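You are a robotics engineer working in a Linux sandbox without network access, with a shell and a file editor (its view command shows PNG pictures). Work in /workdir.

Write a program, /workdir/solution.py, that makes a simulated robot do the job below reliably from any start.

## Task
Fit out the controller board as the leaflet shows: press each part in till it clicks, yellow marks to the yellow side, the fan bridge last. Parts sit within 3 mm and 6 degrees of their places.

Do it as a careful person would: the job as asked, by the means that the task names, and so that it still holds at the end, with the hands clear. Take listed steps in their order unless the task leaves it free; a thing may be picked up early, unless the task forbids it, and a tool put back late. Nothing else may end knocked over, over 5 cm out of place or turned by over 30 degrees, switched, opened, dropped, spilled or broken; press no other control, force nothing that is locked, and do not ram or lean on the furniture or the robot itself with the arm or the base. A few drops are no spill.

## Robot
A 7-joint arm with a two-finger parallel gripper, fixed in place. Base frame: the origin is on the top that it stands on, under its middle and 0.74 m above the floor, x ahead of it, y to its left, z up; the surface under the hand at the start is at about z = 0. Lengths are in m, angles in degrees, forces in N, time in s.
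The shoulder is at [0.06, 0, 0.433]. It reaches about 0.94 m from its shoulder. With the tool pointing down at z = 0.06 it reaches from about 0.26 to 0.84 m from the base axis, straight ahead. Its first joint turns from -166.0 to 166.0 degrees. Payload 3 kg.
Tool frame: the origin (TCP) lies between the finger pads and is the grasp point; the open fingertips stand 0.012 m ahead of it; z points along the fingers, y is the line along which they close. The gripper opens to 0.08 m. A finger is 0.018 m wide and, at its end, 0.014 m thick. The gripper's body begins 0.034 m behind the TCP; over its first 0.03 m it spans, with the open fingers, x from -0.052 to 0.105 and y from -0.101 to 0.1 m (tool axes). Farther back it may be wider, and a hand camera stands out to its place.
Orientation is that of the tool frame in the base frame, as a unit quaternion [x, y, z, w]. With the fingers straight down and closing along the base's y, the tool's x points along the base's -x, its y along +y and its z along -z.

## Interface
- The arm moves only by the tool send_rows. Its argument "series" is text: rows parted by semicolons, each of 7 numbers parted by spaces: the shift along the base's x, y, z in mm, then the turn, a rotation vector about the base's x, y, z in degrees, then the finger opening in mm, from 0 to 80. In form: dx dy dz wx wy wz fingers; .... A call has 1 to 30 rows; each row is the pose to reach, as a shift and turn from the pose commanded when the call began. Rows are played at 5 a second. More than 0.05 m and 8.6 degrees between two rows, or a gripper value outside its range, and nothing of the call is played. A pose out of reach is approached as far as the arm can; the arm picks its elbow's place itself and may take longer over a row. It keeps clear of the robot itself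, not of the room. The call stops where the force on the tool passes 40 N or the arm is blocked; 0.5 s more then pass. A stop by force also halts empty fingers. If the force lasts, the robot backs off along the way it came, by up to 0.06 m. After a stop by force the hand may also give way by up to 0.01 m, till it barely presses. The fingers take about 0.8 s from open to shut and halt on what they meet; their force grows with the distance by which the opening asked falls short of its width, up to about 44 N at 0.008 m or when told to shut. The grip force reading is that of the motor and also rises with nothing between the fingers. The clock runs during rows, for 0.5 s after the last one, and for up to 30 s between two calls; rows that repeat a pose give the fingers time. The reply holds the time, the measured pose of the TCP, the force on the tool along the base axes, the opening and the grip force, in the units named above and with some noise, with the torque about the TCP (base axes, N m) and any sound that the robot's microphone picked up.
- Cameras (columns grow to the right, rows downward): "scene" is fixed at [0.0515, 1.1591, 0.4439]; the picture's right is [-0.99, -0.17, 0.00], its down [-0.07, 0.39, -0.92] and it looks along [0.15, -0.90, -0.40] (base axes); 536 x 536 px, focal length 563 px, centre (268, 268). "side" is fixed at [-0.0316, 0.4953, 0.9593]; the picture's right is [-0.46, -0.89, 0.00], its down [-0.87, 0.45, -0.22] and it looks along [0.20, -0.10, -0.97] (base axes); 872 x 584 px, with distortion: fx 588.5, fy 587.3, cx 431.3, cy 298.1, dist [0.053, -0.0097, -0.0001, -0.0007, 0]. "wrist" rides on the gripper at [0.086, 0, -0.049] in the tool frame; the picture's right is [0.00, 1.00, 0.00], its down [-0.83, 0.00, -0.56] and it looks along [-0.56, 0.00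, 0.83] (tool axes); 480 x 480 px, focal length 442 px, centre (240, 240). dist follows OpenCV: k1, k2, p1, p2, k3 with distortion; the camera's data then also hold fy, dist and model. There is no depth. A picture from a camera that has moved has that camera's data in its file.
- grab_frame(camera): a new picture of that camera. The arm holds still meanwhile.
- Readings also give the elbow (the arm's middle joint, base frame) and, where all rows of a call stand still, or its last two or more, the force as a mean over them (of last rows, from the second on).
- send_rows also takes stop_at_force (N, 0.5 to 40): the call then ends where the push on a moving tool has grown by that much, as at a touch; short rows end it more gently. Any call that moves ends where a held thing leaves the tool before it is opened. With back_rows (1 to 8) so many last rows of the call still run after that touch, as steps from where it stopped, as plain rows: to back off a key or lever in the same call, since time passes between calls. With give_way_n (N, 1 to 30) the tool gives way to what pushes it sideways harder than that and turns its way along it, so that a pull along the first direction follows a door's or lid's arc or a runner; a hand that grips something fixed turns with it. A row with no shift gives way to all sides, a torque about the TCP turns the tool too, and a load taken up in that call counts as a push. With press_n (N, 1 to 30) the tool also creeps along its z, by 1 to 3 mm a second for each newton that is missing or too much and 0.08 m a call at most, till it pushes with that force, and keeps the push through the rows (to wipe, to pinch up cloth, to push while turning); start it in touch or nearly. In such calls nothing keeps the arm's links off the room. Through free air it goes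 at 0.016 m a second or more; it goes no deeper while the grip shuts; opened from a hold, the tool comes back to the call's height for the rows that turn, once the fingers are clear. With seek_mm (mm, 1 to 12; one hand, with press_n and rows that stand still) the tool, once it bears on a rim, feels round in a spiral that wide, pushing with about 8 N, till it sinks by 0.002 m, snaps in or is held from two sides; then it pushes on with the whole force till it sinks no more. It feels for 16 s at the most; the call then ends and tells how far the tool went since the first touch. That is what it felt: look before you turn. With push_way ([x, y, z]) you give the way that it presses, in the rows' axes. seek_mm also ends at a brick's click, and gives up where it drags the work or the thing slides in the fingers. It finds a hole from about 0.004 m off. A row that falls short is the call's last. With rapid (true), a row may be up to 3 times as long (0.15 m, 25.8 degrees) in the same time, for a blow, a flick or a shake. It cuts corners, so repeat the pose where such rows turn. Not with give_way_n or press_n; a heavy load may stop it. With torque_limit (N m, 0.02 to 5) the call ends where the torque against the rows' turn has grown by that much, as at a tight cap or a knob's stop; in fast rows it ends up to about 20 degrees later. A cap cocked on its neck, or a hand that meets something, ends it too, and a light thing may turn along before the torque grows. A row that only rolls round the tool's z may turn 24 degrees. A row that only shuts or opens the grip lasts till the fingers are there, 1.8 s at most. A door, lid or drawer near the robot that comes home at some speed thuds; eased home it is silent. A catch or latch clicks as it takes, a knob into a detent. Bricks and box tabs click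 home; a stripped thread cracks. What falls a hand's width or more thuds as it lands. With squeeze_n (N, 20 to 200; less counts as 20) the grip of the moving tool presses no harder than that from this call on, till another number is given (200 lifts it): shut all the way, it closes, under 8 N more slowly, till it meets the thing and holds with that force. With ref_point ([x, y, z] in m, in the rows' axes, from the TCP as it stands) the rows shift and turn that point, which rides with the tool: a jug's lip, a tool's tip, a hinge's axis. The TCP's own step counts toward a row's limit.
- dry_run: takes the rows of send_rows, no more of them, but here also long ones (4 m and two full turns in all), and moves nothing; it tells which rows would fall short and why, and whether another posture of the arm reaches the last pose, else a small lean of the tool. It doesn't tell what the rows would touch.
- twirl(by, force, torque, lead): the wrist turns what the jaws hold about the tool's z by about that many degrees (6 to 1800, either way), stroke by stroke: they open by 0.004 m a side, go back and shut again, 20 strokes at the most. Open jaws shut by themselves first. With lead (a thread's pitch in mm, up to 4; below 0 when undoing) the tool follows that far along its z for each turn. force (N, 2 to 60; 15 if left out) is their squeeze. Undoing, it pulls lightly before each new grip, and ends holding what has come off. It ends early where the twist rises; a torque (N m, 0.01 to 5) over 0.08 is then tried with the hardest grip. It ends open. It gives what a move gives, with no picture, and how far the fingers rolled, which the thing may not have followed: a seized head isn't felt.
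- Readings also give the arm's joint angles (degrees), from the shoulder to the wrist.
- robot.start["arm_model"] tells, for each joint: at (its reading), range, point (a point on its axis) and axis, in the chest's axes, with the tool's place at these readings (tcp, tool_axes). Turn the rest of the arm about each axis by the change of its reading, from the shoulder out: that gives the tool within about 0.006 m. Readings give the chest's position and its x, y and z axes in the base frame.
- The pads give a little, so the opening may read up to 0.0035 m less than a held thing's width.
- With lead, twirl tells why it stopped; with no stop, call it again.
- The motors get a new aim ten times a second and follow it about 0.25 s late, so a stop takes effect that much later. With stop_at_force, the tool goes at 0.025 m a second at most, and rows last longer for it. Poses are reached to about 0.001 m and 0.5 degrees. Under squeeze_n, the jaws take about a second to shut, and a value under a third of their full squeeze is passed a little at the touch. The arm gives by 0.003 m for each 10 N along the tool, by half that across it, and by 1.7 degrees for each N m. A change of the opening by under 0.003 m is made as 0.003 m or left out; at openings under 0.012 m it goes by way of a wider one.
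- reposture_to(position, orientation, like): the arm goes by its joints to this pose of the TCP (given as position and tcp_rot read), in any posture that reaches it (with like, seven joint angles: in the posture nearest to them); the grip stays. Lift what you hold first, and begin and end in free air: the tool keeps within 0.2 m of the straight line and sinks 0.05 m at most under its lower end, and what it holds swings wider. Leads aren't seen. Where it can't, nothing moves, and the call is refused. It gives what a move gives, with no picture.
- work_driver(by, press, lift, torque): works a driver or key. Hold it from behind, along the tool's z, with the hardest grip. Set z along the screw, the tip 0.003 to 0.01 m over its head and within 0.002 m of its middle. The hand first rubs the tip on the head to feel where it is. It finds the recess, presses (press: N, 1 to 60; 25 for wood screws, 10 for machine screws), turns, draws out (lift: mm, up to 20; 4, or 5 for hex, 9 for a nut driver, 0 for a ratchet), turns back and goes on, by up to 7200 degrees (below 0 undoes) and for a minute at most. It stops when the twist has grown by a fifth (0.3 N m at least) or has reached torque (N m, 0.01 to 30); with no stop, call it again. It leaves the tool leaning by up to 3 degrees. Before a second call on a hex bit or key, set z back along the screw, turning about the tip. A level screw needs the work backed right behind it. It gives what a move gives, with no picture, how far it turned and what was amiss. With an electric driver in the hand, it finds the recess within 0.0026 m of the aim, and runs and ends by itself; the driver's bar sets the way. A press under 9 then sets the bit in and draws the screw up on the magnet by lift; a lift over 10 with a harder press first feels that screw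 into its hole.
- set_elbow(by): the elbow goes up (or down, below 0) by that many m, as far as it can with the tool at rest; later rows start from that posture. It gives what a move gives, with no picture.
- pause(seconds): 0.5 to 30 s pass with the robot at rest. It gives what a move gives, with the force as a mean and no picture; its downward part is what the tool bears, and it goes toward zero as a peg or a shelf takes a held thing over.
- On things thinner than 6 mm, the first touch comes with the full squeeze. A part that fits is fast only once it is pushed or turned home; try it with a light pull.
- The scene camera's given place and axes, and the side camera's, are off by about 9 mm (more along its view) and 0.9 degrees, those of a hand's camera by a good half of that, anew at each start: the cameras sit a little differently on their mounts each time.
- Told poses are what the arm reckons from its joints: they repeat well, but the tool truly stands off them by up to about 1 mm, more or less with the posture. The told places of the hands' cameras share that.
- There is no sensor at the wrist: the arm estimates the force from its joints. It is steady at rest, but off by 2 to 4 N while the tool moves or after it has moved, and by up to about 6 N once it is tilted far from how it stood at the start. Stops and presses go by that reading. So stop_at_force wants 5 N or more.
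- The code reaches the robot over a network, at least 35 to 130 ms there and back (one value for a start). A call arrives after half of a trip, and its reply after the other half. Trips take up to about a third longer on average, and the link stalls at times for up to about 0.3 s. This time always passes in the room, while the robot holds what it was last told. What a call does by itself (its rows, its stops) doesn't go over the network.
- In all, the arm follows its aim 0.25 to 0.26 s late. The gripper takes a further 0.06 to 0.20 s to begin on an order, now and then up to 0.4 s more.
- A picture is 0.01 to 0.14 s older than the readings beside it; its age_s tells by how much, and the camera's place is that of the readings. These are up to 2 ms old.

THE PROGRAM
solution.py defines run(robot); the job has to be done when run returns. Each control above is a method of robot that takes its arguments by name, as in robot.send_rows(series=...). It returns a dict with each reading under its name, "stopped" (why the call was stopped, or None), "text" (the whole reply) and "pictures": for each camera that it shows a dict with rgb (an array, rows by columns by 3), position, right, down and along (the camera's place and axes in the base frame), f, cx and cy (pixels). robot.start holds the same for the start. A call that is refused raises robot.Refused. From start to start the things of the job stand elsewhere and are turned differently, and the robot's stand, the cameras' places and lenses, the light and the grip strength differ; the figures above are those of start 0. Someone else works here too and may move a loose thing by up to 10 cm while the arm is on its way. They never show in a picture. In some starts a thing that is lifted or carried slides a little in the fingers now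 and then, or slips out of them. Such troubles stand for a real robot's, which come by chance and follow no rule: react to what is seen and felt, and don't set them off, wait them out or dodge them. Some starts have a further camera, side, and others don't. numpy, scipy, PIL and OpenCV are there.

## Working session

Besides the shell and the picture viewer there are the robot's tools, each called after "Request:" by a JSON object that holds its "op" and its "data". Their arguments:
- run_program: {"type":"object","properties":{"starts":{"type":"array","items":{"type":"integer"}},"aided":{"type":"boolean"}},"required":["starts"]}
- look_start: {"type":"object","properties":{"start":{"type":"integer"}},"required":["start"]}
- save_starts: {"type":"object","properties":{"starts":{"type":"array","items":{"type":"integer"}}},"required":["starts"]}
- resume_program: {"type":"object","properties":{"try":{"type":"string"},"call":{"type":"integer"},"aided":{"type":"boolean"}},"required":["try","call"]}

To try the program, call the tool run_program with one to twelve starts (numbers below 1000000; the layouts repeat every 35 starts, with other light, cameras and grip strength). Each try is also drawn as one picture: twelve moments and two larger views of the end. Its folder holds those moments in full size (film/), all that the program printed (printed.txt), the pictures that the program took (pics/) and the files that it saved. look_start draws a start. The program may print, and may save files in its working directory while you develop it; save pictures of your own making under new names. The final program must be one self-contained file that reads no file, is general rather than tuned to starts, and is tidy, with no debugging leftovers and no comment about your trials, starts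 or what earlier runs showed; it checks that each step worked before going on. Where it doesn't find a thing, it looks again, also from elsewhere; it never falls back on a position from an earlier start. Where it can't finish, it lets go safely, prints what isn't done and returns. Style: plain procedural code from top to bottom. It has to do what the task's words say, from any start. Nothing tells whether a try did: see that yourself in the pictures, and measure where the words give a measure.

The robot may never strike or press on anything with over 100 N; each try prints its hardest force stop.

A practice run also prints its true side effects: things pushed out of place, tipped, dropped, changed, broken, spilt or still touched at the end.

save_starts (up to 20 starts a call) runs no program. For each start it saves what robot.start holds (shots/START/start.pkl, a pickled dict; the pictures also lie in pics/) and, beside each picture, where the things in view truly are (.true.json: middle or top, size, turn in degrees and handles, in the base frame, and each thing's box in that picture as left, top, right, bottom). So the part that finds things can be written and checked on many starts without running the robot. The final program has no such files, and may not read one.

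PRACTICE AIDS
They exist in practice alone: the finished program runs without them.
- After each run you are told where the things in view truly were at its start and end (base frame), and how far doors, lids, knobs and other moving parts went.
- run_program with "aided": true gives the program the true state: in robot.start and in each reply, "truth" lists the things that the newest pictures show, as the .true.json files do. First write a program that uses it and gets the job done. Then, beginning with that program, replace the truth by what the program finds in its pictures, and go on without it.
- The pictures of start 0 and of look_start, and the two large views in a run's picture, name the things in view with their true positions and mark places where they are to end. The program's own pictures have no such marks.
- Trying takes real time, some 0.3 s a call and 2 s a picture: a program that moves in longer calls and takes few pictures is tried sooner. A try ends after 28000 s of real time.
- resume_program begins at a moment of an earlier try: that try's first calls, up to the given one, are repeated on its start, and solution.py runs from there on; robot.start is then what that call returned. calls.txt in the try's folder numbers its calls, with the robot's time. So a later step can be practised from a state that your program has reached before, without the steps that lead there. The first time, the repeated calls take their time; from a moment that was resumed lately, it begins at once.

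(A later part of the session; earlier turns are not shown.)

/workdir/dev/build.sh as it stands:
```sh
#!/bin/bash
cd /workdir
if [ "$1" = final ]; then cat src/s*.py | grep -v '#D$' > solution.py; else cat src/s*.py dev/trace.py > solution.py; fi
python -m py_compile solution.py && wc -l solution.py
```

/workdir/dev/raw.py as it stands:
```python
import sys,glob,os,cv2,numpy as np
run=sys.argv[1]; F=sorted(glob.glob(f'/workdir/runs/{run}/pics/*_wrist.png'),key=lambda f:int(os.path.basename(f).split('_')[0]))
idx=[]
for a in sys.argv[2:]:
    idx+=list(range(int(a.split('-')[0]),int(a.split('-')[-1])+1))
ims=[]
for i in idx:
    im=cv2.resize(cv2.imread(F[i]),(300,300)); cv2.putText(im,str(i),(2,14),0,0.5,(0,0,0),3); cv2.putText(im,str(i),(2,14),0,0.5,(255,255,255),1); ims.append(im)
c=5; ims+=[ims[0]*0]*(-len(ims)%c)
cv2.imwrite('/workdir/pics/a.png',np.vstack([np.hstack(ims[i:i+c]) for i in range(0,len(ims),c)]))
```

```bash
cd /workdir; cp -r src src_v7; dev/build.sh final; cp solution.py dev/final_v2.py; grep -nE "#D|note\(|keep\(|says|TRACKED|open\(|pickle|truth" solution.py; awk 'length>120' solution.py | wc -l; python -m pyflakes solution.py 2>&1 | head; diff dev/final_v1.py solution.py | grep -c '^[<>]'
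```

```text
1911 solution.py
0
python3.13: No module named pyflakes
31
```

Request:
{"op": "run_program", "data": {"starts": [312,313,314,315,316,317,318,319,320,321,322,323]}}

```text
start 312: the program ran to its end; ended at 1390 s after 812 calls; force stops 0; side effects: none; picture: runs/054_start312/film.png
truly, at the start (base frame, m): blue stepper driver middle [0.091, 0.558, 0.019], turned -7.0 degrees; blue stepper driver middle [0.237, 0.799, 0.019], turned 113.0 degrees; blue stepper driver middle [0.096, 0.747, 0.019], turned 52.0 degrees; red stepper driver middle [0.099, 0.67, 0.019], turned 65.0 degrees; red blade fuse middle [0.331, 0.593, 0.003], turned -178.0 degrees; blue blade fuse middle [0.208, 0.699, 0.015], turned -55.0 degrees; grey relay middle [0.315, 0.369, 0.018], turned 119.0 degrees; silver radio module middle [0.271, 0.265, 0.02], turned -80.0 degrees; green terminal plug middle [0.231, 0.267, 0.019], turned 132.0 degrees; green terminal plug middle [0.23, 0.332, 0.019], turned -61.0 degrees; purple memory stick middle [0.165, 0.258, 0.031], turned -90.0 degrees; orange fan bridge middle [0.284, 0.705, 0.03], turned -90.0 degrees; controller board middle [0.19, 0.52, 0.029], turned -90.0 degrees; controller kit board middle [0.2, 0.52, 0.011], turned -90.0 degrees
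truly, at the end (base frame, m): blue stepper driver middle [0.222, 0.501, 0.04], turned -90.0 degrees; blue stepper driver middle [0.222, 0.581, 0.04], turned -90.0 degrees; blue stepper driver middle [0.222, 0.541, 0.04], turned -90.0 degrees; red stepper driver middle [0.222, 0.461, 0.04], turned -90.0 degrees; red blade fuse middle [0.182, 0.592, 0.038], turned -90.0 degrees; blue blade fuse middle [0.182, 0.55, 0.038], turned -90.0 degrees; grey relay middle [0.18, 0.503, 0.043], turned -90.0 degrees; silver radio module middle [0.18, 0.453, 0.037], turned -90.0 degrees; green terminal plug middle [0.144, 0.589, 0.038], turned -90.0 degrees; green terminal plug middle [0.144, 0.545, 0.038], turned -89.0 degrees; purple memory stick middle [0.142, 0.469, 0.044], turned -90.0 degrees; orange fan bridge middle [0.222, 0.521, 0.054], turned 90.0 degrees; controller board middle [0.19, 0.521, 0.029], turned -90.0 degrees; controller kit board middle [0.2, 0.521, 0.011], turned -90.0 degrees; leaflet middle [0.494, 0.547, 0.133], turned -95.0 degrees; blue cloth middle [0.213, 0.965, 0.023], its own corners [[0.137, 0.988, 0.001], [0.144, 0.876, 0.007], [0.291, 0.999, 0.001], [0.198, 1.026, 0.018]], 21% lying open
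All parts are fitted.

start 313: the program ran to its end; ended at 719 s after 376 calls; force stops 1, the hardest at 40 N; side effects: driver feed is still touched; picture: runs/054_start313/film.png
truly, at the start (base frame, m): blue stepper driver middle [0.135, 0.675, 0.027], turned 89.0 degrees; blue stepper driver middle [0.163, 0.812, 0.019], turned 18.0 degrees; blue stepper driver middle [0.101, 0.67, 0.019], turned 52.0 degrees; red stepper driver middle [0.125, 0.81, 0.019], turned 101.0 degrees; red blade fuse middle [0.333, 0.716, 0.003], turned -19.0 degrees; blue blade fuse middle [0.33, 0.439, 0.01], turned -116.0 degrees; grey relay middle [0.256, 0.258, 0.02], turned -103.0 degrees; silver radio module middle [0.282, 0.304, 0.02], turned 178.0 degrees; green terminal plug middle [0.28, 0.369, 0.019], turned 140.0 degrees; green terminal plug middle [0.218, 0.335, 0.019], turned -25.0 degrees; purple memory stick middle [0.165, 0.258, 0.031], turned -90.0 degrees; orange fan bridge middle [0.284, 0.705, 0.03], turned -90.0 degrees
truly, at the end (base frame, m): blue stepper driver middle [0.222, 0.581, 0.04], turned -90.0 degrees; blue stepper driver middle [0.222, 0.501, 0.04], turned -90.0 degrees; blue stepper driver middle [0.222, 0.541, 0.04], turned -90.0 degrees; red stepper driver middle [-0.069, 0.304, 0.191], turned 80.0 degrees; red blade fuse middle [0.333, 0.716, 0.003], turned -19.0 degrees; blue blade fuse middle [0.33, 0.439, 0.01], turned -116.0 degrees; grey relay middle [0.257, 0.258, 0.02], turned -103.0 degrees; silver radio module middle [0.282, 0.304, 0.02], turned 178.0 degrees; green terminal plug middle [0.28, 0.37, 0.019], turned 140.0 degrees; green terminal plug middle [0.218, 0.335, 0.019], turned -25.0 degrees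; purple memory stick middle [0.165, 0.258, 0.031], turned -90.0 degrees; orange fan bridge middle [0.284, 0.705, 0.03], turned -90.0 degrees; controller board middle [0.19, 0.521, 0.029], turned -90.0 degrees; controller kit board middle [0.2, 0.52, 0.011], turned -90.0 degrees
Not fitted: red driver, red fuse, blue fuse, radio, relay, memory stick, plug, plug, fan bridge

start 314: the program ran to its end; ended at 1383 s after 791 calls; force stops 0; side effects: none; picture: runs/054_start314/film.png
truly, at the start (base frame, m): blue stepper driver middle [0.588, 0.456, 0.019], turned 74.0 degrees; blue stepper driver middle [0.641, 0.546, 0.01], turned 162.0 degrees; blue stepper driver middle [0.61, 0.383, 0.019], turned 86.0 degrees; red stepper driver middle [0.535, 0.403, 0.019], turned 92.0 degrees; red blade fuse middle [0.522, 0.121, 0.015], turned -115.0 degrees; blue blade fuse middle [0.683, 0.358, 0.015], turned 56.0 degrees; grey relay middle [0.284, 0.094, 0.02], turned 52.0 degrees; silver radio module middle [0.351, 0.021, 0.02], turned 124.0 degrees; green terminal plug middle [0.435, 0.006, 0.019], turned 76.0 degrees; green terminal plug middle [0.303, -0.015, 0.007], turned 26.0 degrees; purple memory stick middle [0.299, 0.066, 0.031], turned -135.0 degrees; orange fan bridge middle [0.699, 0.298, 0.03], turned -135.0 degrees; leaflet middle [0.681, 0.003, 0.133], turned -136.0 degrees
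truly, at the end (base frame, m): blue stepper driver middle [0.512, 0.197, 0.04], turned -135.0 degrees; blue stepper driver middle [0.568, 0.253, 0.04], turned -135.0 degrees; blue stepper driver middle [0.54, 0.225, 0.04], turned -135.0 degrees; red stepper driver middle [0.483, 0.169, 0.04], turned -135.0 degrees; red blade fuse middle [0.547, 0.289, 0.038], turned -135.0 degrees; blue blade fuse middle [0.518, 0.259, 0.038], turned -135.0 degrees; grey relay middle [0.483, 0.228, 0.043], turned -135.0 degrees; silver radio module middle [0.448, 0.193, 0.037], turned -135.0 degrees; green terminal plug middle [0.519, 0.314, 0.038], turned -135.0 degrees; green terminal plug middle [0.488, 0.283, 0.038], turned -135.0 degrees; purple memory stick middle [0.432, 0.231, 0.044], turned -135.0 degrees; orange fan bridge middle [0.526, 0.211, 0.054], turned -135.0 degrees; controller board middle [0.503, 0.234, 0.029], turned -135.0 degrees; controller kit board middle [0.51, 0.226, 0.011], turned -135.0 degrees; leaflet middle [0.681, 0.003, 0.133], turned -136.0 degrees
All parts are fitted.

start 315: the program ran to its end; ended at 1419 s after 831 calls; force stops 0; side effects: none; picture: runs/054_start315/film.png
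truly, at the start (base frame, m): blue stepper driver middle [0.187, 0.666, 0.019], turned 113.0 degrees; blue stepper driver middle [0.123, 0.331, 0.01], turned -85.0 degrees; blue stepper driver middle [0.109, 0.651, 0.007], turned 40.0 degrees; red stepper driver middle [0.251, 0.698, 0.01], turned 162.0 degrees; red blade fuse middle [0.265, 0.538, 0.015], turned -80.0 degrees; blue blade fuse middle [0.377, 0.424, 0.003], turned -156.0 degrees; grey relay middle [0.323, 0.124, 0.02], turned -41.0 degrees; silver radio module middle [0.326, 0.183, 0.02], turned 118.0 degrees; green terminal plug middle [0.283, 0.214, 0.019], turned -137.0 degrees; green terminal plug middle [0.249, 0.128, 0.019], turned 162.0 degrees; purple memory stick middle [0.215, 0.108, 0.031], turned -90.0 degrees; orange fan bridge middle [0.334, 0.555, 0.03], turned -90.0 degrees; controller board middle [0.24, 0.37, 0.029], turned -90.0 degrees; controller kit board middle [0.25, 0.37, 0.011], turned -90.0 degrees; leaflet middle [0.549, 0.368, 0.133], turned -90.0 degrees
truly, at the end (base frame, m): blue stepper driver middle [0.272, 0.391, 0.04], turned -90.0 degrees; blue stepper driver middle [0.272, 0.431, 0.04], turned -90.0 degrees; blue stepper driver middle [0.272, 0.351, 0.04], turned -90.0 degrees; red stepper driver middle [0.272, 0.311, 0.04], turned -90.0 degrees; red blade fuse middle [0.232, 0.441, 0.038], turned -90.0 degrees; blue blade fuse middle [0.232, 0.399, 0.038], turned -90.0 degrees; grey relay middle [0.23, 0.353, 0.043], turned -90.0 degrees; silver radio module middle [0.23, 0.303, 0.037], turned -90.0 degrees; green terminal plug middle [0.194, 0.439, 0.038], turned -90.0 degrees; green terminal plug middle [0.194, 0.395, 0.038], turned -90.0 degrees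; purple memory stick middle [0.192, 0.319, 0.044], turned -90.0 degrees; orange fan bridge middle [0.272, 0.371, 0.054], turned -90.0 degrees; controller board middle [0.24, 0.371, 0.029], turned -90.0 degrees; controller kit board middle [0.25, 0.37, 0.011], turned -90.0 degrees; leaflet middle [0.549, 0.368, 0.133], turned -90.0 degrees; blue cloth middle [0.263, 0.815, 0.023], its own corners [[0.187, 0.839, 0.001], [0.194, 0.726, 0.007], [0.341, 0.849, 0.001], [0.248, 0.876, 0.018]], 21% lying open
All parts are fitted.

start 316: the program ran to its end; ended at 1301 s after 764 calls; force stops 1, the hardest at 40 N; side effects: none; picture: runs/054_start316/film.png
truly, at the start (base frame, m): blue stepper driver middle [0.603, 0.523, 0.019], turned 56.0 degrees; blue stepper driver middle [0.568, 0.422, 0.019], turned 168.0 degrees; blue stepper driver middle [0.384, 0.323, 0.019], turned 28.0 degrees; red stepper driver middle [0.42, 0.361, 0.019], turned -63.0 degrees; red blade fuse middle [0.735, 0.326, 0.003], turned -114.0 degrees; blue blade fuse middle [0.597, 0.198, 0.003], turned -63.0 degrees; grey relay middle [0.408, 0.065, 0.02], turned 12.0 degrees; silver radio module middle [0.375, 0.107, 0.02], turned -109.0 degrees; green terminal plug middle [0.337, 0.077, 0.019], turned 177.0 degrees; green terminal plug middle [0.284, 0.042, 0.019], turned -3.0 degrees; purple memory stick middle [0.264, 0.101, 0.031], turned -135.0 degrees; orange fan bridge middle [0.664, 0.333, 0.03], turned -135.0 degrees; controller board middle [0.467, 0.269, 0.029], turned -135.0 degrees; controller kit board middle [0.474, 0.262, 0.011], turned -135.0 degrees
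truly, at the end (base frame, m): blue stepper driver middle [0.533, 0.289, 0.04], turned -135.0 degrees; blue stepper driver middle [0.504, 0.261, 0.04], turned -135.0 degrees; blue stepper driver middle [0.476, 0.232, 0.04], turned -135.0 degrees; red stepper driver middle [0.448, 0.204, 0.04], turned -135.0 degrees; red blade fuse middle [0.512, 0.324, 0.038], turned -135.0 degrees; blue blade fuse middle [0.482, 0.295, 0.038], turned -135.0 degrees; grey relay middle [0.448, 0.264, 0.043], turned 44.0 degrees; silver radio module middle [0.412, 0.228, 0.037], turned -135.0 degrees; green terminal plug middle [0.452, 0.319, 0.038], turned -135.0 degrees; green terminal plug middle [0.484, 0.35, 0.038], turned -135.0 degrees; purple memory stick middle [0.397, 0.267, 0.044], turned -135.0 degrees; orange fan bridge middle [0.49, 0.246, 0.054], turned -135.0 degrees; controller board middle [0.468, 0.269, 0.029], turned -135.0 degrees; controller kit board middle [0.474, 0.262, 0.011], turned -135.0 degrees; leaflet middle [0.698, 0.075, 0.133], turned -130.0 degrees
All parts are fitted.

start 317: the program ran to its end; ended at 1397 s after 832 calls; force stops 0; side effects: none; picture: runs/054_start317/film.png
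truly, at the start (base frame, m): blue stepper driver middle [0.13, 0.626, 0.011], turned 140.0 degrees; blue stepper driver middle [0.142, 0.42, 0.019], turned 153.0 degrees; blue stepper driver middle [0.147, 0.694, 0.019], turned -62.0 degrees; red stepper driver middle [0.336, 0.781, 0.008], turned -175.0 degrees; red blade fuse middle [0.381, 0.534, 0.003], turned -51.0 degrees; blue blade fuse middle [0.286, 0.67, 0.015], turned 25.0 degrees; grey relay middle [0.245, 0.315, 0.03], turned -90.0 degrees; silver radio module middle [0.287, 0.274, 0.02], turned 107.0 degrees; green terminal plug middle [0.322, 0.207, 0.019], turned 60.0 degrees; green terminal plug middle [0.303, 0.154, 0.011], turned 150.0 degrees; purple memory stick middle [0.215, 0.208, 0.031], turned -90.0 degrees; orange fan bridge middle [0.334, 0.655, 0.03], turned -90.0 degrees; controller board middle [0.24, 0.47, 0.029], turned -90.0 degrees; controller kit board middle [0.25, 0.47, 0.011], turned -90.0 degrees; leaflet middle [0.533, 0.477, 0.133], turned -93.0 degrees
truly, at the end (base frame, m): blue stepper driver middle [0.272, 0.451, 0.04], turned -90.0 degrees; blue stepper driver middle [0.272, 0.491, 0.04], turned -90.0 degrees; blue stepper driver middle [0.272, 0.531, 0.04], turned -90.0 degrees; red stepper driver middle [0.272, 0.411, 0.04], turned -90.0 degrees; red blade fuse middle [0.232, 0.541, 0.038], turned -90.0 degrees; blue blade fuse middle [0.232, 0.499, 0.038], turned -90.0 degrees; grey relay middle [0.23, 0.453, 0.043], turned 90.0 degrees; silver radio module middle [0.23, 0.403, 0.037], turned -90.0 degrees; green terminal plug middle [0.194, 0.539, 0.038], turned -90.0 degrees; green terminal plug middle [0.194, 0.495, 0.038], turned -90.0 degrees; purple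 memory stick middle [0.192, 0.419, 0.044], turned -90.0 degrees; orange fan bridge middle [0.272, 0.471, 0.054], turned -90.0 degrees; controller board middle [0.24, 0.471, 0.029], turned -90.0 degrees; controller kit board middle [0.25, 0.47, 0.011], turned -90.0 degrees; leaflet middle [0.533, 0.477, 0.133], turned -93.0 degrees
All parts are fitted.

start 318: the program ran to its end; ended at 842 s after 400 calls; force stops 0; side effects: none; picture: runs/054_start318/film.png
truly, at the start (base frame, m): blue stepper driver middle [0.559, 0.371, 0.014], turned 21.0 degrees; blue stepper driver middle [0.532, 0.362, 0.01], turned -164.0 degrees; blue stepper driver middle [0.716, 0.388, 0.014], turned -135.0 degrees; red stepper driver middle [0.431, 0.257, 0.01], turned -162.0 degrees; red blade fuse middle [0.608, 0.243, 0.015], turned -57.0 degrees; blue blade fuse middle [0.644, 0.262, 0.015], turned -97.0 degrees; grey relay middle [0.382, 0.025, 0.03], turned 36.0 degrees; silver radio module middle [0.319, -0.057, 0.02], turned -73.0 degrees; green terminal plug middle [0.403, -0.001, 0.019], turned 77.0 degrees; green terminal plug middle [0.315, 0.053, 0.026], turned -135.0 degrees; purple memory stick middle [0.299, -0.005, 0.031], turned -135.0 degrees; orange fan bridge middle [0.699, 0.227, 0.03], turned -135.0 degrees; controller board middle [0.502, 0.163, 0.029], turned -135.0 degrees; controller kit board middle [0.509, 0.155, 0.011], turned -135.0 degrees
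truly, at the end (base frame, m): blue stepper driver middle [0.568, 0.183, 0.04], turned -135.0 degrees; blue stepper driver middle [0.54, 0.154, 0.04], turned -135.0 degrees; blue stepper driver middle [0.511, 0.126, 0.04], turned -135.0 degrees; red stepper driver middle [0.483, 0.098, 0.04], turned -135.0 degrees; red blade fuse middle [0.664, 0.204, 0.015], turned -55.0 degrees; blue blade fuse middle [0.644, 0.262, 0.015], turned -97.0 degrees; grey relay middle [0.382, 0.025, 0.03], turned 36.0 degrees; silver radio module middle [0.319, -0.057, 0.02], turned -73.0 degrees; green terminal plug middle [0.403, -0.001, 0.019], turned 77.0 degrees; green terminal plug middle [0.315, 0.053, 0.026], turned -135.0 degrees; purple memory stick middle [0.299, -0.005, 0.031], turned -135.0 degrees; orange fan bridge middle [0.7, 0.227, 0.03], turned -135.0 degrees; controller board middle [0.503, 0.163, 0.029], turned -135.0 degrees; controller kit board middle [0.509, 0.155, 0.011], turned -135.0 degrees; leaflet middle [0.735, -0.027, 0.133], turned -128.0 degrees; blue cloth middle [0.833, 0.46, 0.023], its own corners [[0.796, 0.531, 0.001], [0.721, 0.446, 0.007], [0.912, 0.43, 0.001], [0.866, 0.515, 0.018]], 21% lying open
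Not fitted: red fuse, blue fuse, radio, relay, memory stick, plug, plug, fan bridge

start 319: the program ran to its end; ended at 1528 s after 888 calls; force stops 0; side effects: none; picture: runs/054_start319/film.png
truly, at the start (base frame, m): blue stepper driver middle [0.102, 0.766, 0.019], turned 116.0 degrees; blue stepper driver middle [0.096, 0.626, 0.019], turned 30.0 degrees; blue stepper driver middle [0.073, 0.713, 0.011], turned -87.0 degrees; red stepper driver middle [0.17, 0.672, 0.019], turned -60.0 degrees; red blade fuse middle [0.208, 0.747, 0.015], turned -42.0 degrees; blue blade fuse middle [0.297, 0.566, 0.015], turned -105.0 degrees; grey relay middle [0.255, 0.246, 0.02], turned 152.0 degrees; silver radio module middle [0.258, 0.34, 0.02], turned -173.0 degrees; green terminal plug middle [0.202, 0.264, 0.019], turned -55.0 degrees; green terminal plug middle [0.245, 0.288, 0.019], turned -80.0 degrees; purple memory stick middle [0.165, 0.258, 0.031], turned -90.0 degrees; orange fan bridge middle [0.272, 0.744, 0.022], turned 98.0 degrees; controller board middle [0.19, 0.52, 0.029], turned -90.0 degrees; controller kit board middle [0.2, 0.52, 0.011], turned -90.0 degrees; leaflet middle [0.452, 0.642, 0.133], turned -81.0 degrees
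truly, at the end (base frame, m): blue stepper driver middle [0.222, 0.581, 0.04], turned -90.0 degrees; blue stepper driver middle [0.222, 0.501, 0.04], turned -90.0 degrees; blue stepper driver middle [0.222, 0.541, 0.04], turned -90.0 degrees; red stepper driver middle [0.222, 0.461, 0.04], turned -90.0 degrees; red blade fuse middle [0.182, 0.591, 0.038], turned -90.0 degrees; blue blade fuse middle [0.182, 0.549, 0.038], turned -90.0 degrees; grey relay middle [0.18, 0.503, 0.043], turned 90.0 degrees; silver radio module middle [0.18, 0.453, 0.037], turned -90.0 degrees; green terminal plug middle [0.144, 0.545, 0.038], turned -90.0 degrees; green terminal plug middle [0.144, 0.589, 0.038], turned -90.0 degrees; purple memory stick middle [0.142, 0.469, 0.044], turned -90.0 degrees; orange fan bridge middle [0.222, 0.521, 0.054], turned 90.0 degrees; controller board middle [0.19, 0.521, 0.029], turned -90.0 degrees; controller kit board middle [0.2, 0.52, 0.011], turned -90.0 degrees; leaflet middle [0.452, 0.642, 0.133], turned -81.0 degrees; blue cloth middle [0.213, 0.965, 0.023], its own corners [[0.137, 0.988, 0.001], [0.144, 0.876, 0.007], [0.291, 0.999, 0.001], [0.198, 1.026, 0.018]], 21% lying open
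All parts are fitted.

start 320: the program ran to its end; ended at 1450 s after 848 calls; force stops 0; side effects: none; picture: runs/054_start320/film.png
truly, at the start (base frame, m): blue stepper driver middle [0.615, 0.54, 0.019], turned -31.0 degrees; blue stepper driver middle [0.612, 0.452, 0.019], turned 105.0 degrees; blue stepper driver middle [0.667, 0.51, 0.007], turned -45.0 degrees; red stepper driver middle [0.44, 0.393, 0.011], turned 132.0 degrees; red blade fuse middle [0.611, 0.357, 0.015], turned 61.0 degrees; blue blade fuse middle [0.583, 0.336, 0.015], turned 143.0 degrees; grey relay middle [0.393, 0.115, 0.02], turned -17.0 degrees; silver radio module middle [0.375, 0.045, 0.02], turned 51.0 degrees; green terminal plug middle [0.276, 0.004, 0.007], turned -93.0 degrees; green terminal plug middle [0.339, 0.083, 0.019], turned -59.0 degrees; purple memory stick middle [0.264, 0.101, 0.031], turned -135.0 degrees; orange fan bridge middle [0.664, 0.333, 0.03], turned -135.0 degrees; leaflet middle [0.658, 0.046, 0.133], turned -129.0 degrees; controller board middle [0.467, 0.269, 0.029], turned -135.0 degrees; controller kit board middle [0.474, 0.262, 0.011], turned -135.0 degrees
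truly, at the end (base frame, m): blue stepper driver middle [0.505, 0.261, 0.04], turned -135.0 degrees; blue stepper driver middle [0.476, 0.233, 0.04], turned -135.0 degrees; blue stepper driver middle [0.533, 0.289, 0.04], turned -135.0 degrees; red stepper driver middle [0.448, 0.204, 0.04], turned -135.0 degrees; red blade fuse middle [0.512, 0.325, 0.038], turned 45.0 degrees; blue blade fuse middle [0.482, 0.295, 0.038], turned -135.0 degrees; grey relay middle [0.448, 0.264, 0.043], turned 46.0 degrees; silver radio module middle [0.413, 0.228, 0.037], turned -135.0 degrees; green terminal plug middle [0.452, 0.319, 0.038], turned -134.0 degrees; green terminal plug middle [0.483, 0.35, 0.038], turned -135.0 degrees; purple memory stick middle [0.397, 0.267, 0.044], turned -135.0 degrees; orange fan bridge middle [0.49, 0.247, 0.054], turned 45.0 degrees; controller board middle [0.468, 0.269, 0.029], turned -135.0 degrees; controller kit board middle [0.474, 0.262, 0.011], turned -135.0 degrees; leaflet middle [0.658, 0.046, 0.133], turned -129.0 degrees
All parts are fitted.

start 321: the program ran to its end; ended at 1077 s after 664 calls; force stops 0; side effects: none; picture: runs/054_start321/film.png
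truly, at the start (base frame, m): blue stepper driver middle [0.72, 0.009, 0.019], turned -62.0 degrees; blue stepper driver middle [0.476, 0.031, 0.008], turned 167.0 degrees; blue stepper driver middle [0.702, -0.058, 0.019], turned 169.0 degrees; red stepper driver middle [0.858, -0.003, 0.008], turned 148.0 degrees; red blade fuse middle [0.725, -0.095, 0.025], turned -180.0 degrees; blue blade fuse middle [0.699, -0.117, 0.015], turned 179.0 degrees; grey relay middle [0.365, -0.095, 0.03], turned -180.0 degrees; silver radio module middle [0.32, -0.147, 0.02], turned -125.0 degrees; green terminal plug middle [0.255, -0.127, 0.019], turned 114.0 degrees; green terminal plug middle [0.272, -0.038, 0.019], turned 146.0 degrees; purple memory stick middle [0.258, -0.065, 0.031], turned -180.0 degrees; orange fan bridge middle [0.705, -0.184, 0.03], turned 180.0 degrees; leaflet middle [0.464, -0.372, 0.133], turned 169.0 degrees; controller board middle [0.52, -0.09, 0.029], turned -180.0 degrees; controller kit board middle [0.52, -0.1, 0.011], turned -180.0 degrees
truly, at the end (base frame, m): blue stepper driver middle [0.501, -0.122, 0.04], turned 180.0 degrees; blue stepper driver middle [0.581, -0.122, 0.04], turned -180.0 degrees; blue stepper driver middle [0.541, -0.122, 0.04], turned 180.0 degrees; red stepper driver middle [0.461, -0.122, 0.04], turned -180.0 degrees; red blade fuse middle [0.591, -0.082, 0.038], turned 0.0 degrees; blue blade fuse middle [0.549, -0.082, 0.038], turned 0.0 degrees; grey relay middle [0.503, -0.08, 0.043], turned 0.0 degrees; silver radio module middle [0.453, -0.08, 0.037], turned 180.0 degrees; green terminal plug middle [0.545, -0.044, 0.038], turned 180.0 degrees; green terminal plug middle [0.589, -0.044, 0.038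], turned -180.0 degrees; purple memory stick middle [0.469, -0.042, 0.044], turned -180.0 degrees; orange fan bridge middle [0.521, -0.122, 0.054], turned 180.0 degrees; controller board middle [0.521, -0.09, 0.029], turned 180.0 degrees; controller kit board middle [0.52, -0.1, 0.011], turned 180.0 degrees; leaflet middle [0.464, -0.372, 0.133], turned 169.0 degrees
All parts are fitted.

start 322: the program ran to its end; ended at 1307 s after 787 calls; force stops 1, the hardest at 40 N; side effects: none; picture: runs/054_start322/film.png
truly, at the start (base frame, m): blue stepper driver middle [0.404, -0.463, 0.019], turned -139.0 degrees; blue stepper driver middle [0.359, -0.433, 0.019], turned -96.0 degrees; blue stepper driver middle [0.286, -0.286, 0.008], turned 120.0 degrees; red stepper driver middle [0.399, -0.562, 0.019], turned -107.0 degrees; red blade fuse middle [0.339, -0.544, 0.025], turned 135.0 degrees; blue blade fuse middle [0.171, -0.504, 0.015], turned 138.0 degrees; grey relay middle [0.085, -0.29, 0.03], turned 135.0 degrees; silver radio module middle [-0.028, -0.284, 0.02], turned -26.0 degrees; green terminal plug middle [-0.032, -0.222, 0.019], turned 158.0 degrees; green terminal plug middle [0.043, -0.325, 0.019], turned -94.0 degrees; purple memory stick middle [0.03, -0.193, 0.031], turned 135.0 degrees; orange fan bridge middle [0.262, -0.593, 0.03], turned 135.0 degrees; controller board middle [0.198, -0.396, 0.029], turned 135.0 degrees; controller kit board middle [0.191, -0.403, 0.011], turned 135.0 degrees
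truly, at the end (base frame, m): blue stepper driver middle [0.19, -0.434, 0.04], turned 135.0 degrees; blue stepper driver middle [0.162, -0.406, 0.04], turned 135.0 degrees; blue stepper driver middle [0.218, -0.462, 0.04], turned 135.0 degrees; red stepper driver middle [0.133, -0.377, 0.04], turned 135.0 degrees; red blade fuse middle [0.254, -0.441, 0.038], turned -45.0 degrees; blue blade fuse middle [0.224, -0.411, 0.038], turned -45.0 degrees; grey relay middle [0.193, -0.377, 0.043], turned 135.0 degrees; silver radio module middle [0.158, -0.342, 0.037], turned 135.0 degrees; green terminal plug middle [0.279, -0.413, 0.038], turned 136.0 degrees; green terminal plug middle [0.248, -0.381, 0.038], turned 135.0 degrees; purple memory stick middle [0.196, -0.326, 0.044], turned 135.0 degrees; orange fan bridge middle [0.176, -0.42, 0.054], turned -45.0 degrees; controller board middle [0.198, -0.397, 0.029], turned 135.0 degrees; controller kit board middle [0.191, -0.404, 0.011], turned 135.0 degrees; leaflet middle [0.001, -0.589, 0.133], turned 146.0 degrees
All parts are fitted.

start 323: the program ran to its end; ended at 1460 s after 848 calls; force stops 0; side effects: none; picture: runs/054_start323/film.png
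truly, at the start (base frame, m): blue stepper driver middle [0.108, 0.726, 0.019], turned 57.0 degrees; blue stepper driver middle [0.044, 0.591, 0.008], turned -103.0 degrees; blue stepper driver middle [0.085, 0.685, 0.011], turned -90.0 degrees; red stepper driver middle [0.23, 0.755, 0.019], turned 148.0 degrees; red blade fuse middle [0.333, 0.568, 0.003], turned 28.0 degrees; blue blade fuse middle [0.333, 0.702, 0.003], turned 157.0 degrees; grey relay middle [0.255, 0.322, 0.02], turned -159.0 degrees; silver radio module middle [0.235, 0.251, 0.02], turned 34.0 degrees; green terminal plug middle [0.293, 0.309, 0.019], turned 126.0 degrees; green terminal plug middle [0.253, 0.369, 0.019], turned -150.0 degrees; purple memory stick middle [0.165, 0.258, 0.031], turned -90.0 degrees; orange fan bridge middle [0.284, 0.705, 0.03], turned -90.0 degrees; controller board middle [0.19, 0.52, 0.029], turned -90.0 degrees; controller kit board middle [0.2, 0.52, 0.011], turned -90.0 degrees; leaflet middle [0.471, 0.538, 0.133], turned -89.0 degrees
truly, at the end (base frame, m): blue stepper driver middle [0.221, 0.541, 0.04], turned -90.0 degrees; blue stepper driver middle [0.221, 0.581, 0.04], turned -90.0 degrees; blue stepper driver middle [0.221, 0.501, 0.04], turned -90.0 degrees; red stepper driver middle [0.221, 0.461, 0.04], turned -90.0 degrees; red blade fuse middle [0.181, 0.592, 0.038], turned -90.0 degrees; blue blade fuse middle [0.181, 0.55, 0.038], turned 90.0 degrees; grey relay middle [0.179, 0.503, 0.043], turned 90.0 degrees; silver radio module middle [0.179, 0.453, 0.037], turned -90.0 degrees; green terminal plug middle [0.143, 0.589, 0.038], turned -90.0 degrees; green terminal plug middle [0.143, 0.545, 0.038], turned -90.0 degrees;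 purple memory stick middle [0.141, 0.469, 0.044], turned -90.0 degrees; orange fan bridge middle [0.221, 0.521, 0.054], turned 90.0 degrees; controller board middle [0.189, 0.521, 0.029], turned -90.0 degrees; controller kit board middle [0.2, 0.521, 0.011], turned -90.0 degrees; leaflet middle [0.471, 0.538, 0.133], turned -89.0 degrees
All parts are fitted.
```

```bash
cd /workdir; tail -75 runs/054_start313/calls.txt | tr '\n' ';'; echo; ls runs/054_start313/pics/*wrist.png | wc -l; echo; tail -130 runs/054_start318/calls.txt | tr '\n' ';'; ls runs/054_start318/pics/*wrist.png | wc -l
```

```text
299 565.1 s reposture_to;300 567.7 s reposture_to;301 567.8 s grab_frame;302 574.2 s reposture_to;303 576.1 s reposture_to;304 576.2 s grab_frame;305 577.6 s reposture_to;306 577.6 s grab_frame;307 580.4 s reposture_to;308 580.5 s grab_frame;309 582.2 s reposture_to;310 582.3 s grab_frame;311 584.1 s reposture_to;312 584.2 s grab_frame;313 586.1 s reposture_to;314 586.1 s grab_frame;315 587.8 s reposture_to;316 587.9 s grab_frame;317 589.4 s reposture_to;318 589.4 s grab_frame;319 613.7 s reposture_to;320 615.6 s reposture_to;321 615.7 s grab_frame;322 618.3 s reposture_to;323 618.4 s grab_frame;324 620.9 s reposture_to;325 620.9 s grab_frame;326 624.0 s send_rows;327 624.0 s grab_frame;328 626.4 s reposture_to;329 626.5 s grab_frame;330 633.9 s reposture_to;331 633.9 s grab_frame;332 635.6 s reposture_to;333 635.6 s grab_frame;334 637.0 s reposture_to;335 637.1 s grab_frame;336 638.8 s reposture_to;337 638.8 s grab_frame;338 640.4 s reposture_to;339 640.5 s grab_frame;340 641.9 s reposture_to;341 642.0 s grab_frame;342 662.8 s reposture_to;343 664.6 s reposture_to;344 664.7 s grab_frame;345 666.4 s reposture_to;346 668.1 s reposture_to;347 668.2 s grab_frame;348 670.8 s reposture_to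;349 670.9 s grab_frame;350 672.4 s reposture_to;351 672.4 s grab_frame;352 674.5 s reposture_to;353 674.6 s grab_frame;354 685.8 s reposture_to;355 689.0 s reposture_to;356 689.0 s grab_frame;357 691.6 s reposture_to;358 692.5 s reposture_to;359 692.6 s grab_frame;360 696.0 s reposture_to;361 697.3 s reposture_to;362 697.4 s grab_frame;363 700.2 s reposture_to;364 700.2 s grab_frame;365 702.6 s reposture_to;366 705.6 s reposture_to;367 708.4 s reposture_to;368 709.5 s reposture_to;369 709.6 s grab_frame;370 711.2 s reposture_to;371 711.3 s grab_frame;372 718.3 s send_rows;373 719.3 s send_rows;
99

270 524.1 s send_rows;271 524.9 s send_rows;272 525.7 s send_rows;273 526.9 s send_rows;274 529.3 s send_rows;275 536.1 s send_rows;276 540.1 s send_rows;277 541.5 s reposture_to;278 541.6 s grab_frame;279 543.2 s send_rows;280 545.9 s send_rows;281 547.3 s send_rows;282 548.7 s send_rows;283 550.5 s send_rows;284 552.0 s reposture_to;285 552.1 s grab_frame;286 554.5 s reposture_to;287 555.7 s reposture_to;288 555.8 s grab_frame;289 562.2 s send_rows;290 563.7 s reposture_to;291 563.8 s grab_frame;292 566.5 s send_rows;293 567.3 s send_rows;294 568.1 s send_rows;295 568.8 s send_rows;296 570.2 s send_rows;297 572.6 s send_rows;298 575.8 s reposture_to;299 576.7 s reposture_to;300 577.5 s send_rows;301 578.3 s send_rows;302 579.1 s send_rows;303 579.1 s grab_frame;304 580.3 s send_rows;305 581.0 s send_rows;306 586.0 s send_rows;307 587.2 s send_rows;308 588.7 s send_rows;309 590.0 s send_rows;310 590.9 s reposture_to;311 591.8 s send_rows;312 592.7 s send_rows;313 593.5 s send_rows;314 595.9 s send_rows;315 598.4 s send_rows;316 599.5 s send_rows;317 601.6 s send_rows;318 603.5 s reposture_to;319 604.4 s reposture_to;320 604.5 s grab_frame;321 606.8 s reposture_to;322 607.7 s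 reposture_to;323 607.7 s grab_frame;324 611.0 s reposture_to;325 611.1 s grab_frame;326 612.9 s reposture_to;327 613.0 s grab_frame;328 615.4 s reposture_to;329 615.5 s grab_frame;330 632.4 s reposture_to;331 632.4 s grab_frame;332 635.4 s reposture_to;333 635.5 s grab_frame;334 642.1 s reposture_to;335 642.2 s grab_frame;336 644.5 s reposture_to;337 644.6 s grab_frame;338 657.2 s reposture_to;339 657.3 s grab_frame;340 659.4 s reposture_to;341 659.4 s grab_frame;342 670.0 s reposture_to;343 670.1 s grab_frame;344 672.1 s reposture_to;345 672.2 s grab_frame;346 682.6 s reposture_to;347 682.7 s grab_frame;348 684.9 s reposture_to;349 685.0 s grab_frame;350 695.9 s reposture_to;351 696.0 s grab_frame;352 698.2 s reposture_to;353 698.2 s grab_frame;354 708.5 s reposture_to;355 708.6 s grab_frame;356 710.9 s reposture_to;357 711.0 s grab_frame;358 721.4 s reposture_to;359 721.5 s grab_frame;360 723.5 s reposture_to;361 723.6 s grab_frame;362 733.2 s reposture_to;363 733.3 s grab_frame;364 735.5 s reposture_to;365 735.5 s grab_frame;366 747.1 s reposture_to;367 747.1 s grab_frame;368 749.4 s reposture_to;369 749.4 s grab_frame;370 760.5 s reposture_to;371 760.5 s grab_frame;372 762.6 s reposture_to;373 762.6 s grab_frame;374 772.2 s reposture_to;375 772.3 s grab_frame;376 774.5 s reposture_to;377 774.6 s grab_frame;378 785.8 s reposture_to;379 785.9 s grab_frame;380 788.0 s reposture_to;381 788.0 s grab_frame;382 798.0 s reposture_to;383 798.1 s grab_frame;384 800.1 s reposture_to;385 800.1 s grab_frame;386 811.0 s reposture_to;387 811.1 s grab_frame;388 813.1 s reposture_to;389 813.2 s grab_frame;390 823.5 s reposture_to;391 823.6 s grab_frame;392 825.6 s reposture_to;393 825.7 s grab_frame;394 834.7 s reposture_to;395 834.8 s grab_frame;396 837.0 s reposture_to;397 837.1 s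 grab_frame;398 841.1 s send_rows;399 842.1 s send_rows;88
```

View /workdir/runs/054_start313/film.png

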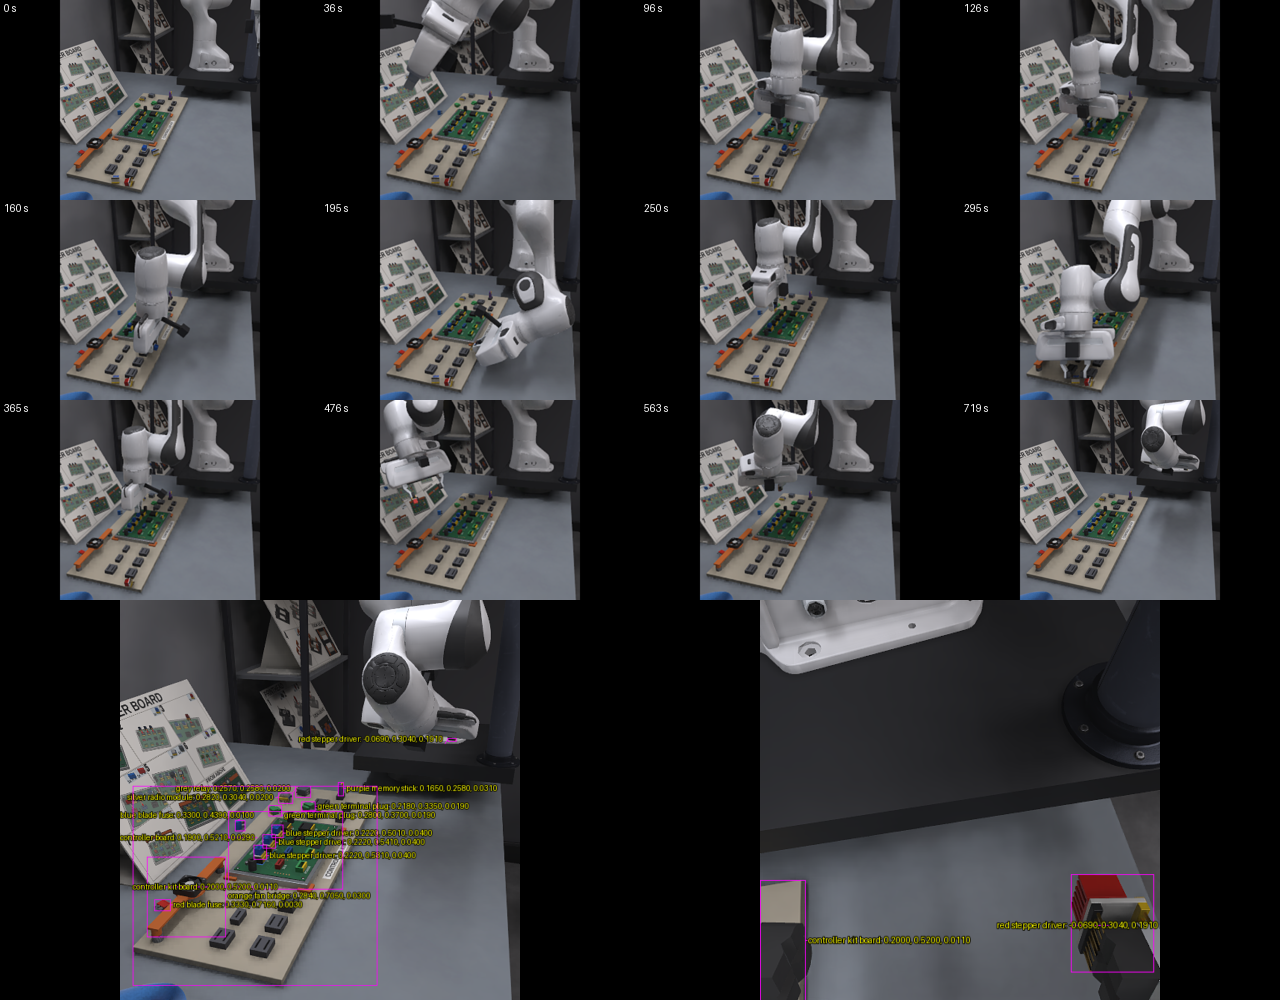

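View /workdir/runs/054_start318/film.png

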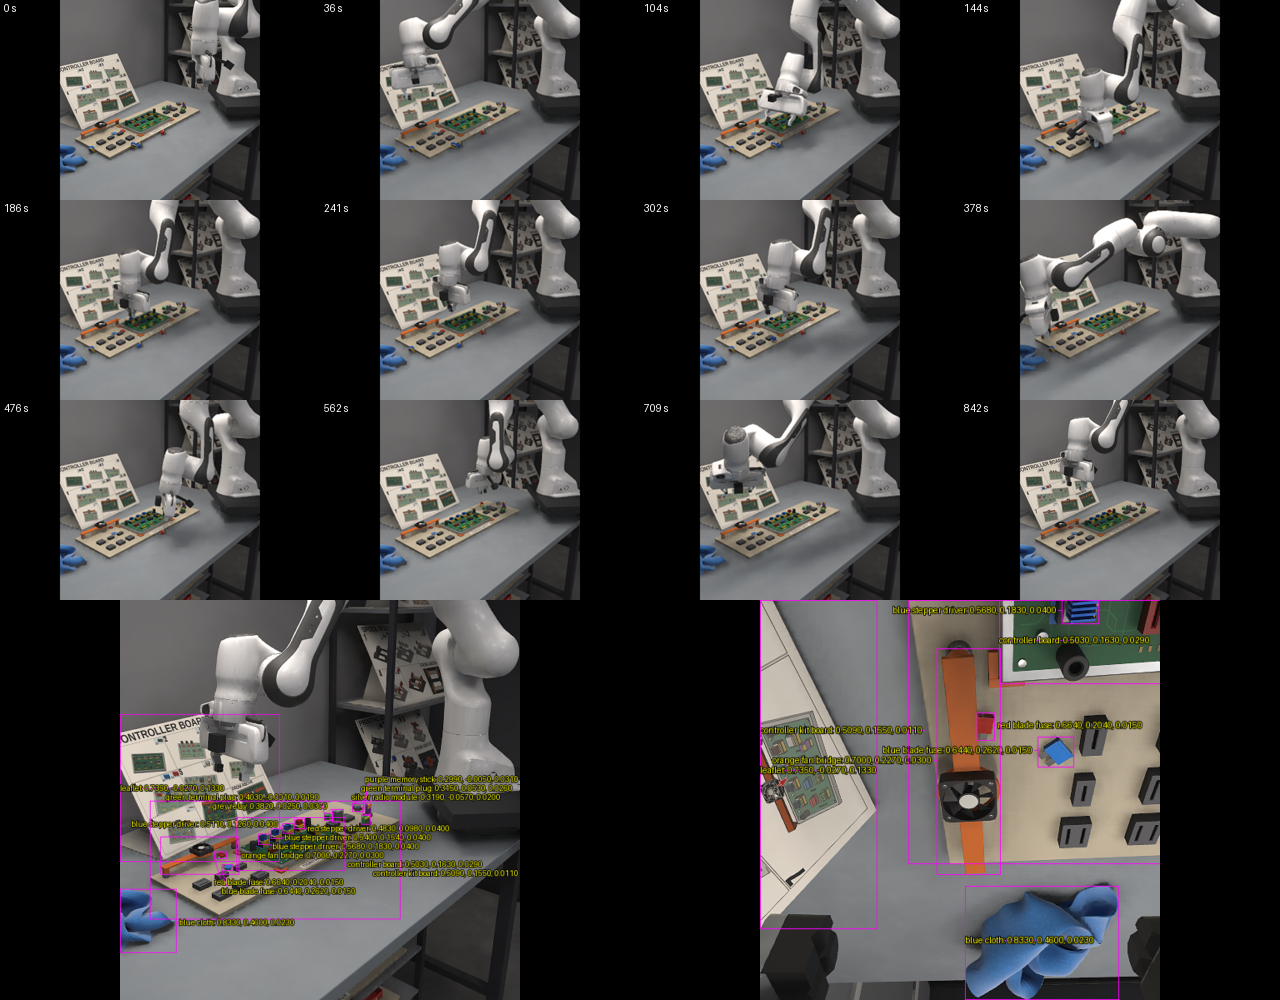

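```bash
cd /workdir; python - <<'E'
import glob,os
for r in ('054_start313','054_start318'):
    d='runs/%s/'%r
    F=sorted((int(os.path.basename(f).split('_')[0]),os.path.basename(f)) for f in glob.glob(d+'pics/*.png'))
    F=[f for f in F if f[0]>0]; G=[l.split() for l in open(d+'calls.txt') if 'grab' in l]
    W=[(f,g) for f,g in zip(F,G) if 'wrist' in f[1]]
    print(r,[(i+1,g[0],g[1]) for i,(f,g) in enumerate(W)][36:66])
E
sed -n 195,285p runs/054_start313/calls.txt | tr '\n' ';'; python dev/raw.py 054_start313 40-59
```

```text
054_start313 [(37, '214', '402.1'), (38, '216', '404.6'), (39, '218', '421.6'), (40, '221', '424.7'), (41, '223', '427.4'), (42, '225', '430.7'), (43, '227', '433.3'), (44, '229', '443.5'), (45, '232', '446.8'), (46, '234', '449.4'), (47, '236', '451.0'), (48, '238', '453.3'), (49, '240', '465.3'), (50, '242', '467.8'), (51, '246', '480.0'), (52, '249', '483.6'), (53, '253', '491.0'), (54, '256', '494.1'), (55, '259', '498.5'), (56, '262', '501.9'), (57, '265', '506.3'), (58, '268', '509.6'), (59, '273', '523.4'), (60, '276', '527.7'), (61, '280', '534.6'), (62, '282', '536.6'), (63, '286', '545.2'), (64, '289', '548.9'), (65, '292', '552.9'), (66, '295', '556.1')]
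054_start318 [(37, '222', '433.1'), (38, '239', '458.4'), (39, '242', '461.7'), (40, '246', '482.3'), (41, '262', '506.5'), (42, '265', '509.8'), (43, '268', '520.6'), (44, '278', '541.6'), (45, '285', '552.1'), (46, '288', '555.8'), (47, '291', '563.8'), (48, '303', '579.1'), (49, '320', '604.5'), (50, '323', '607.7'), (51, '325', '611.1'), (52, '327', '613.0'), (53, '329', '615.5'), (54, '331', '632.4'), (55, '333', '635.5'), (56, '335', '642.2'), (57, '337', '644.6'), (58, '339', '657.3'), (59, '341', '659.4'), (60, '343', '670.1'), (61, '345', '672.2'), (62, '347', '682.7'), (63, '349', '685.0'), (64, '351', '696.0'), (65, '353', '698.2'), (66, '355', '708.6')]
195 371.1 s send_rows;196 372.0 s send_rows;197 379.3 s send_rows;198 382.3 s reposture_to;199 382.3 s grab_frame;200 385.0 s send_rows;201 385.8 s send_rows;202 386.6 s send_rows;203 387.3 s send_rows;204 389.0 s send_rows;205 391.5 s send_rows;206 393.5 s send_rows;207 395.6 s reposture_to;208 395.6 s grab_frame;209 397.8 s reposture_to;210 397.9 s grab_frame;211 400.3 s reposture_to;212 400.4 s grab_frame;213 402.1 s reposture_to;214 402.1 s grab_frame;215 404.5 s reposture_to;216 404.6 s grab_frame;217 421.5 s reposture_to;218 421.6 s grab_frame;219 423.8 s reposture_to;220 424.7 s reposture_to;221 424.7 s grab_frame;222 427.4 s reposture_to;223 427.4 s grab_frame;224 430.7 s send_rows;225 430.7 s grab_frame;226 433.3 s reposture_to;227 433.3 s grab_frame;228 443.5 s send_rows;229 443.5 s grab_frame;230 445.8 s reposture_to;231 446.7 s reposture_to;232 446.8 s grab_frame;233 449.3 s reposture_to;234 449.4 s grab_frame;235 450.9 s reposture_to;236 451.0 s grab_frame;237 453.2 s reposture_to;238 453.3 s grab_frame;239 465.3 s reposture_to;240 465.3 s grab_frame;241 467.8 s reposture_to;242 467.8 s grab_frame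;243 476.2 s reposture_to;244 478.4 s reposture_to;245 479.9 s reposture_to;246 480.0 s grab_frame;247 482.3 s reposture_to;248 483.5 s reposture_to;249 483.6 s grab_frame;250 487.7 s reposture_to;251 489.3 s reposture_to;252 490.9 s reposture_to;253 491.0 s grab_frame;254 493.2 s reposture_to;255 494.1 s reposture_to;256 494.1 s grab_frame;257 497.6 s reposture_to;258 498.4 s reposture_to;259 498.5 s grab_frame;260 500.7 s reposture_to;261 501.8 s reposture_to;262 501.9 s grab_frame;263 505.3 s reposture_to;264 506.2 s reposture_to;265 506.3 s grab_frame;266 508.4 s reposture_to;267 509.5 s reposture_to;268 509.6 s grab_frame;269 517.6 s reposture_to;270 519.9 s reposture_to;271 522.2 s reposture_to;272 523.3 s reposture_to;273 523.4 s grab_frame;274 525.7 s reposture_to;275 527.6 s reposture_to;276 527.7 s grab_frame;277 531.3 s reposture_to;278 533.5 s reposture_to;279 534.5 s reposture_to;280 534.6 s grab_frame;281 536.5 s reposture_to;282 536.6 s grab_frame;283 539.9 s reposture_to;284 542.5 s reposture_to;285 545.1 s reposture_to;
```

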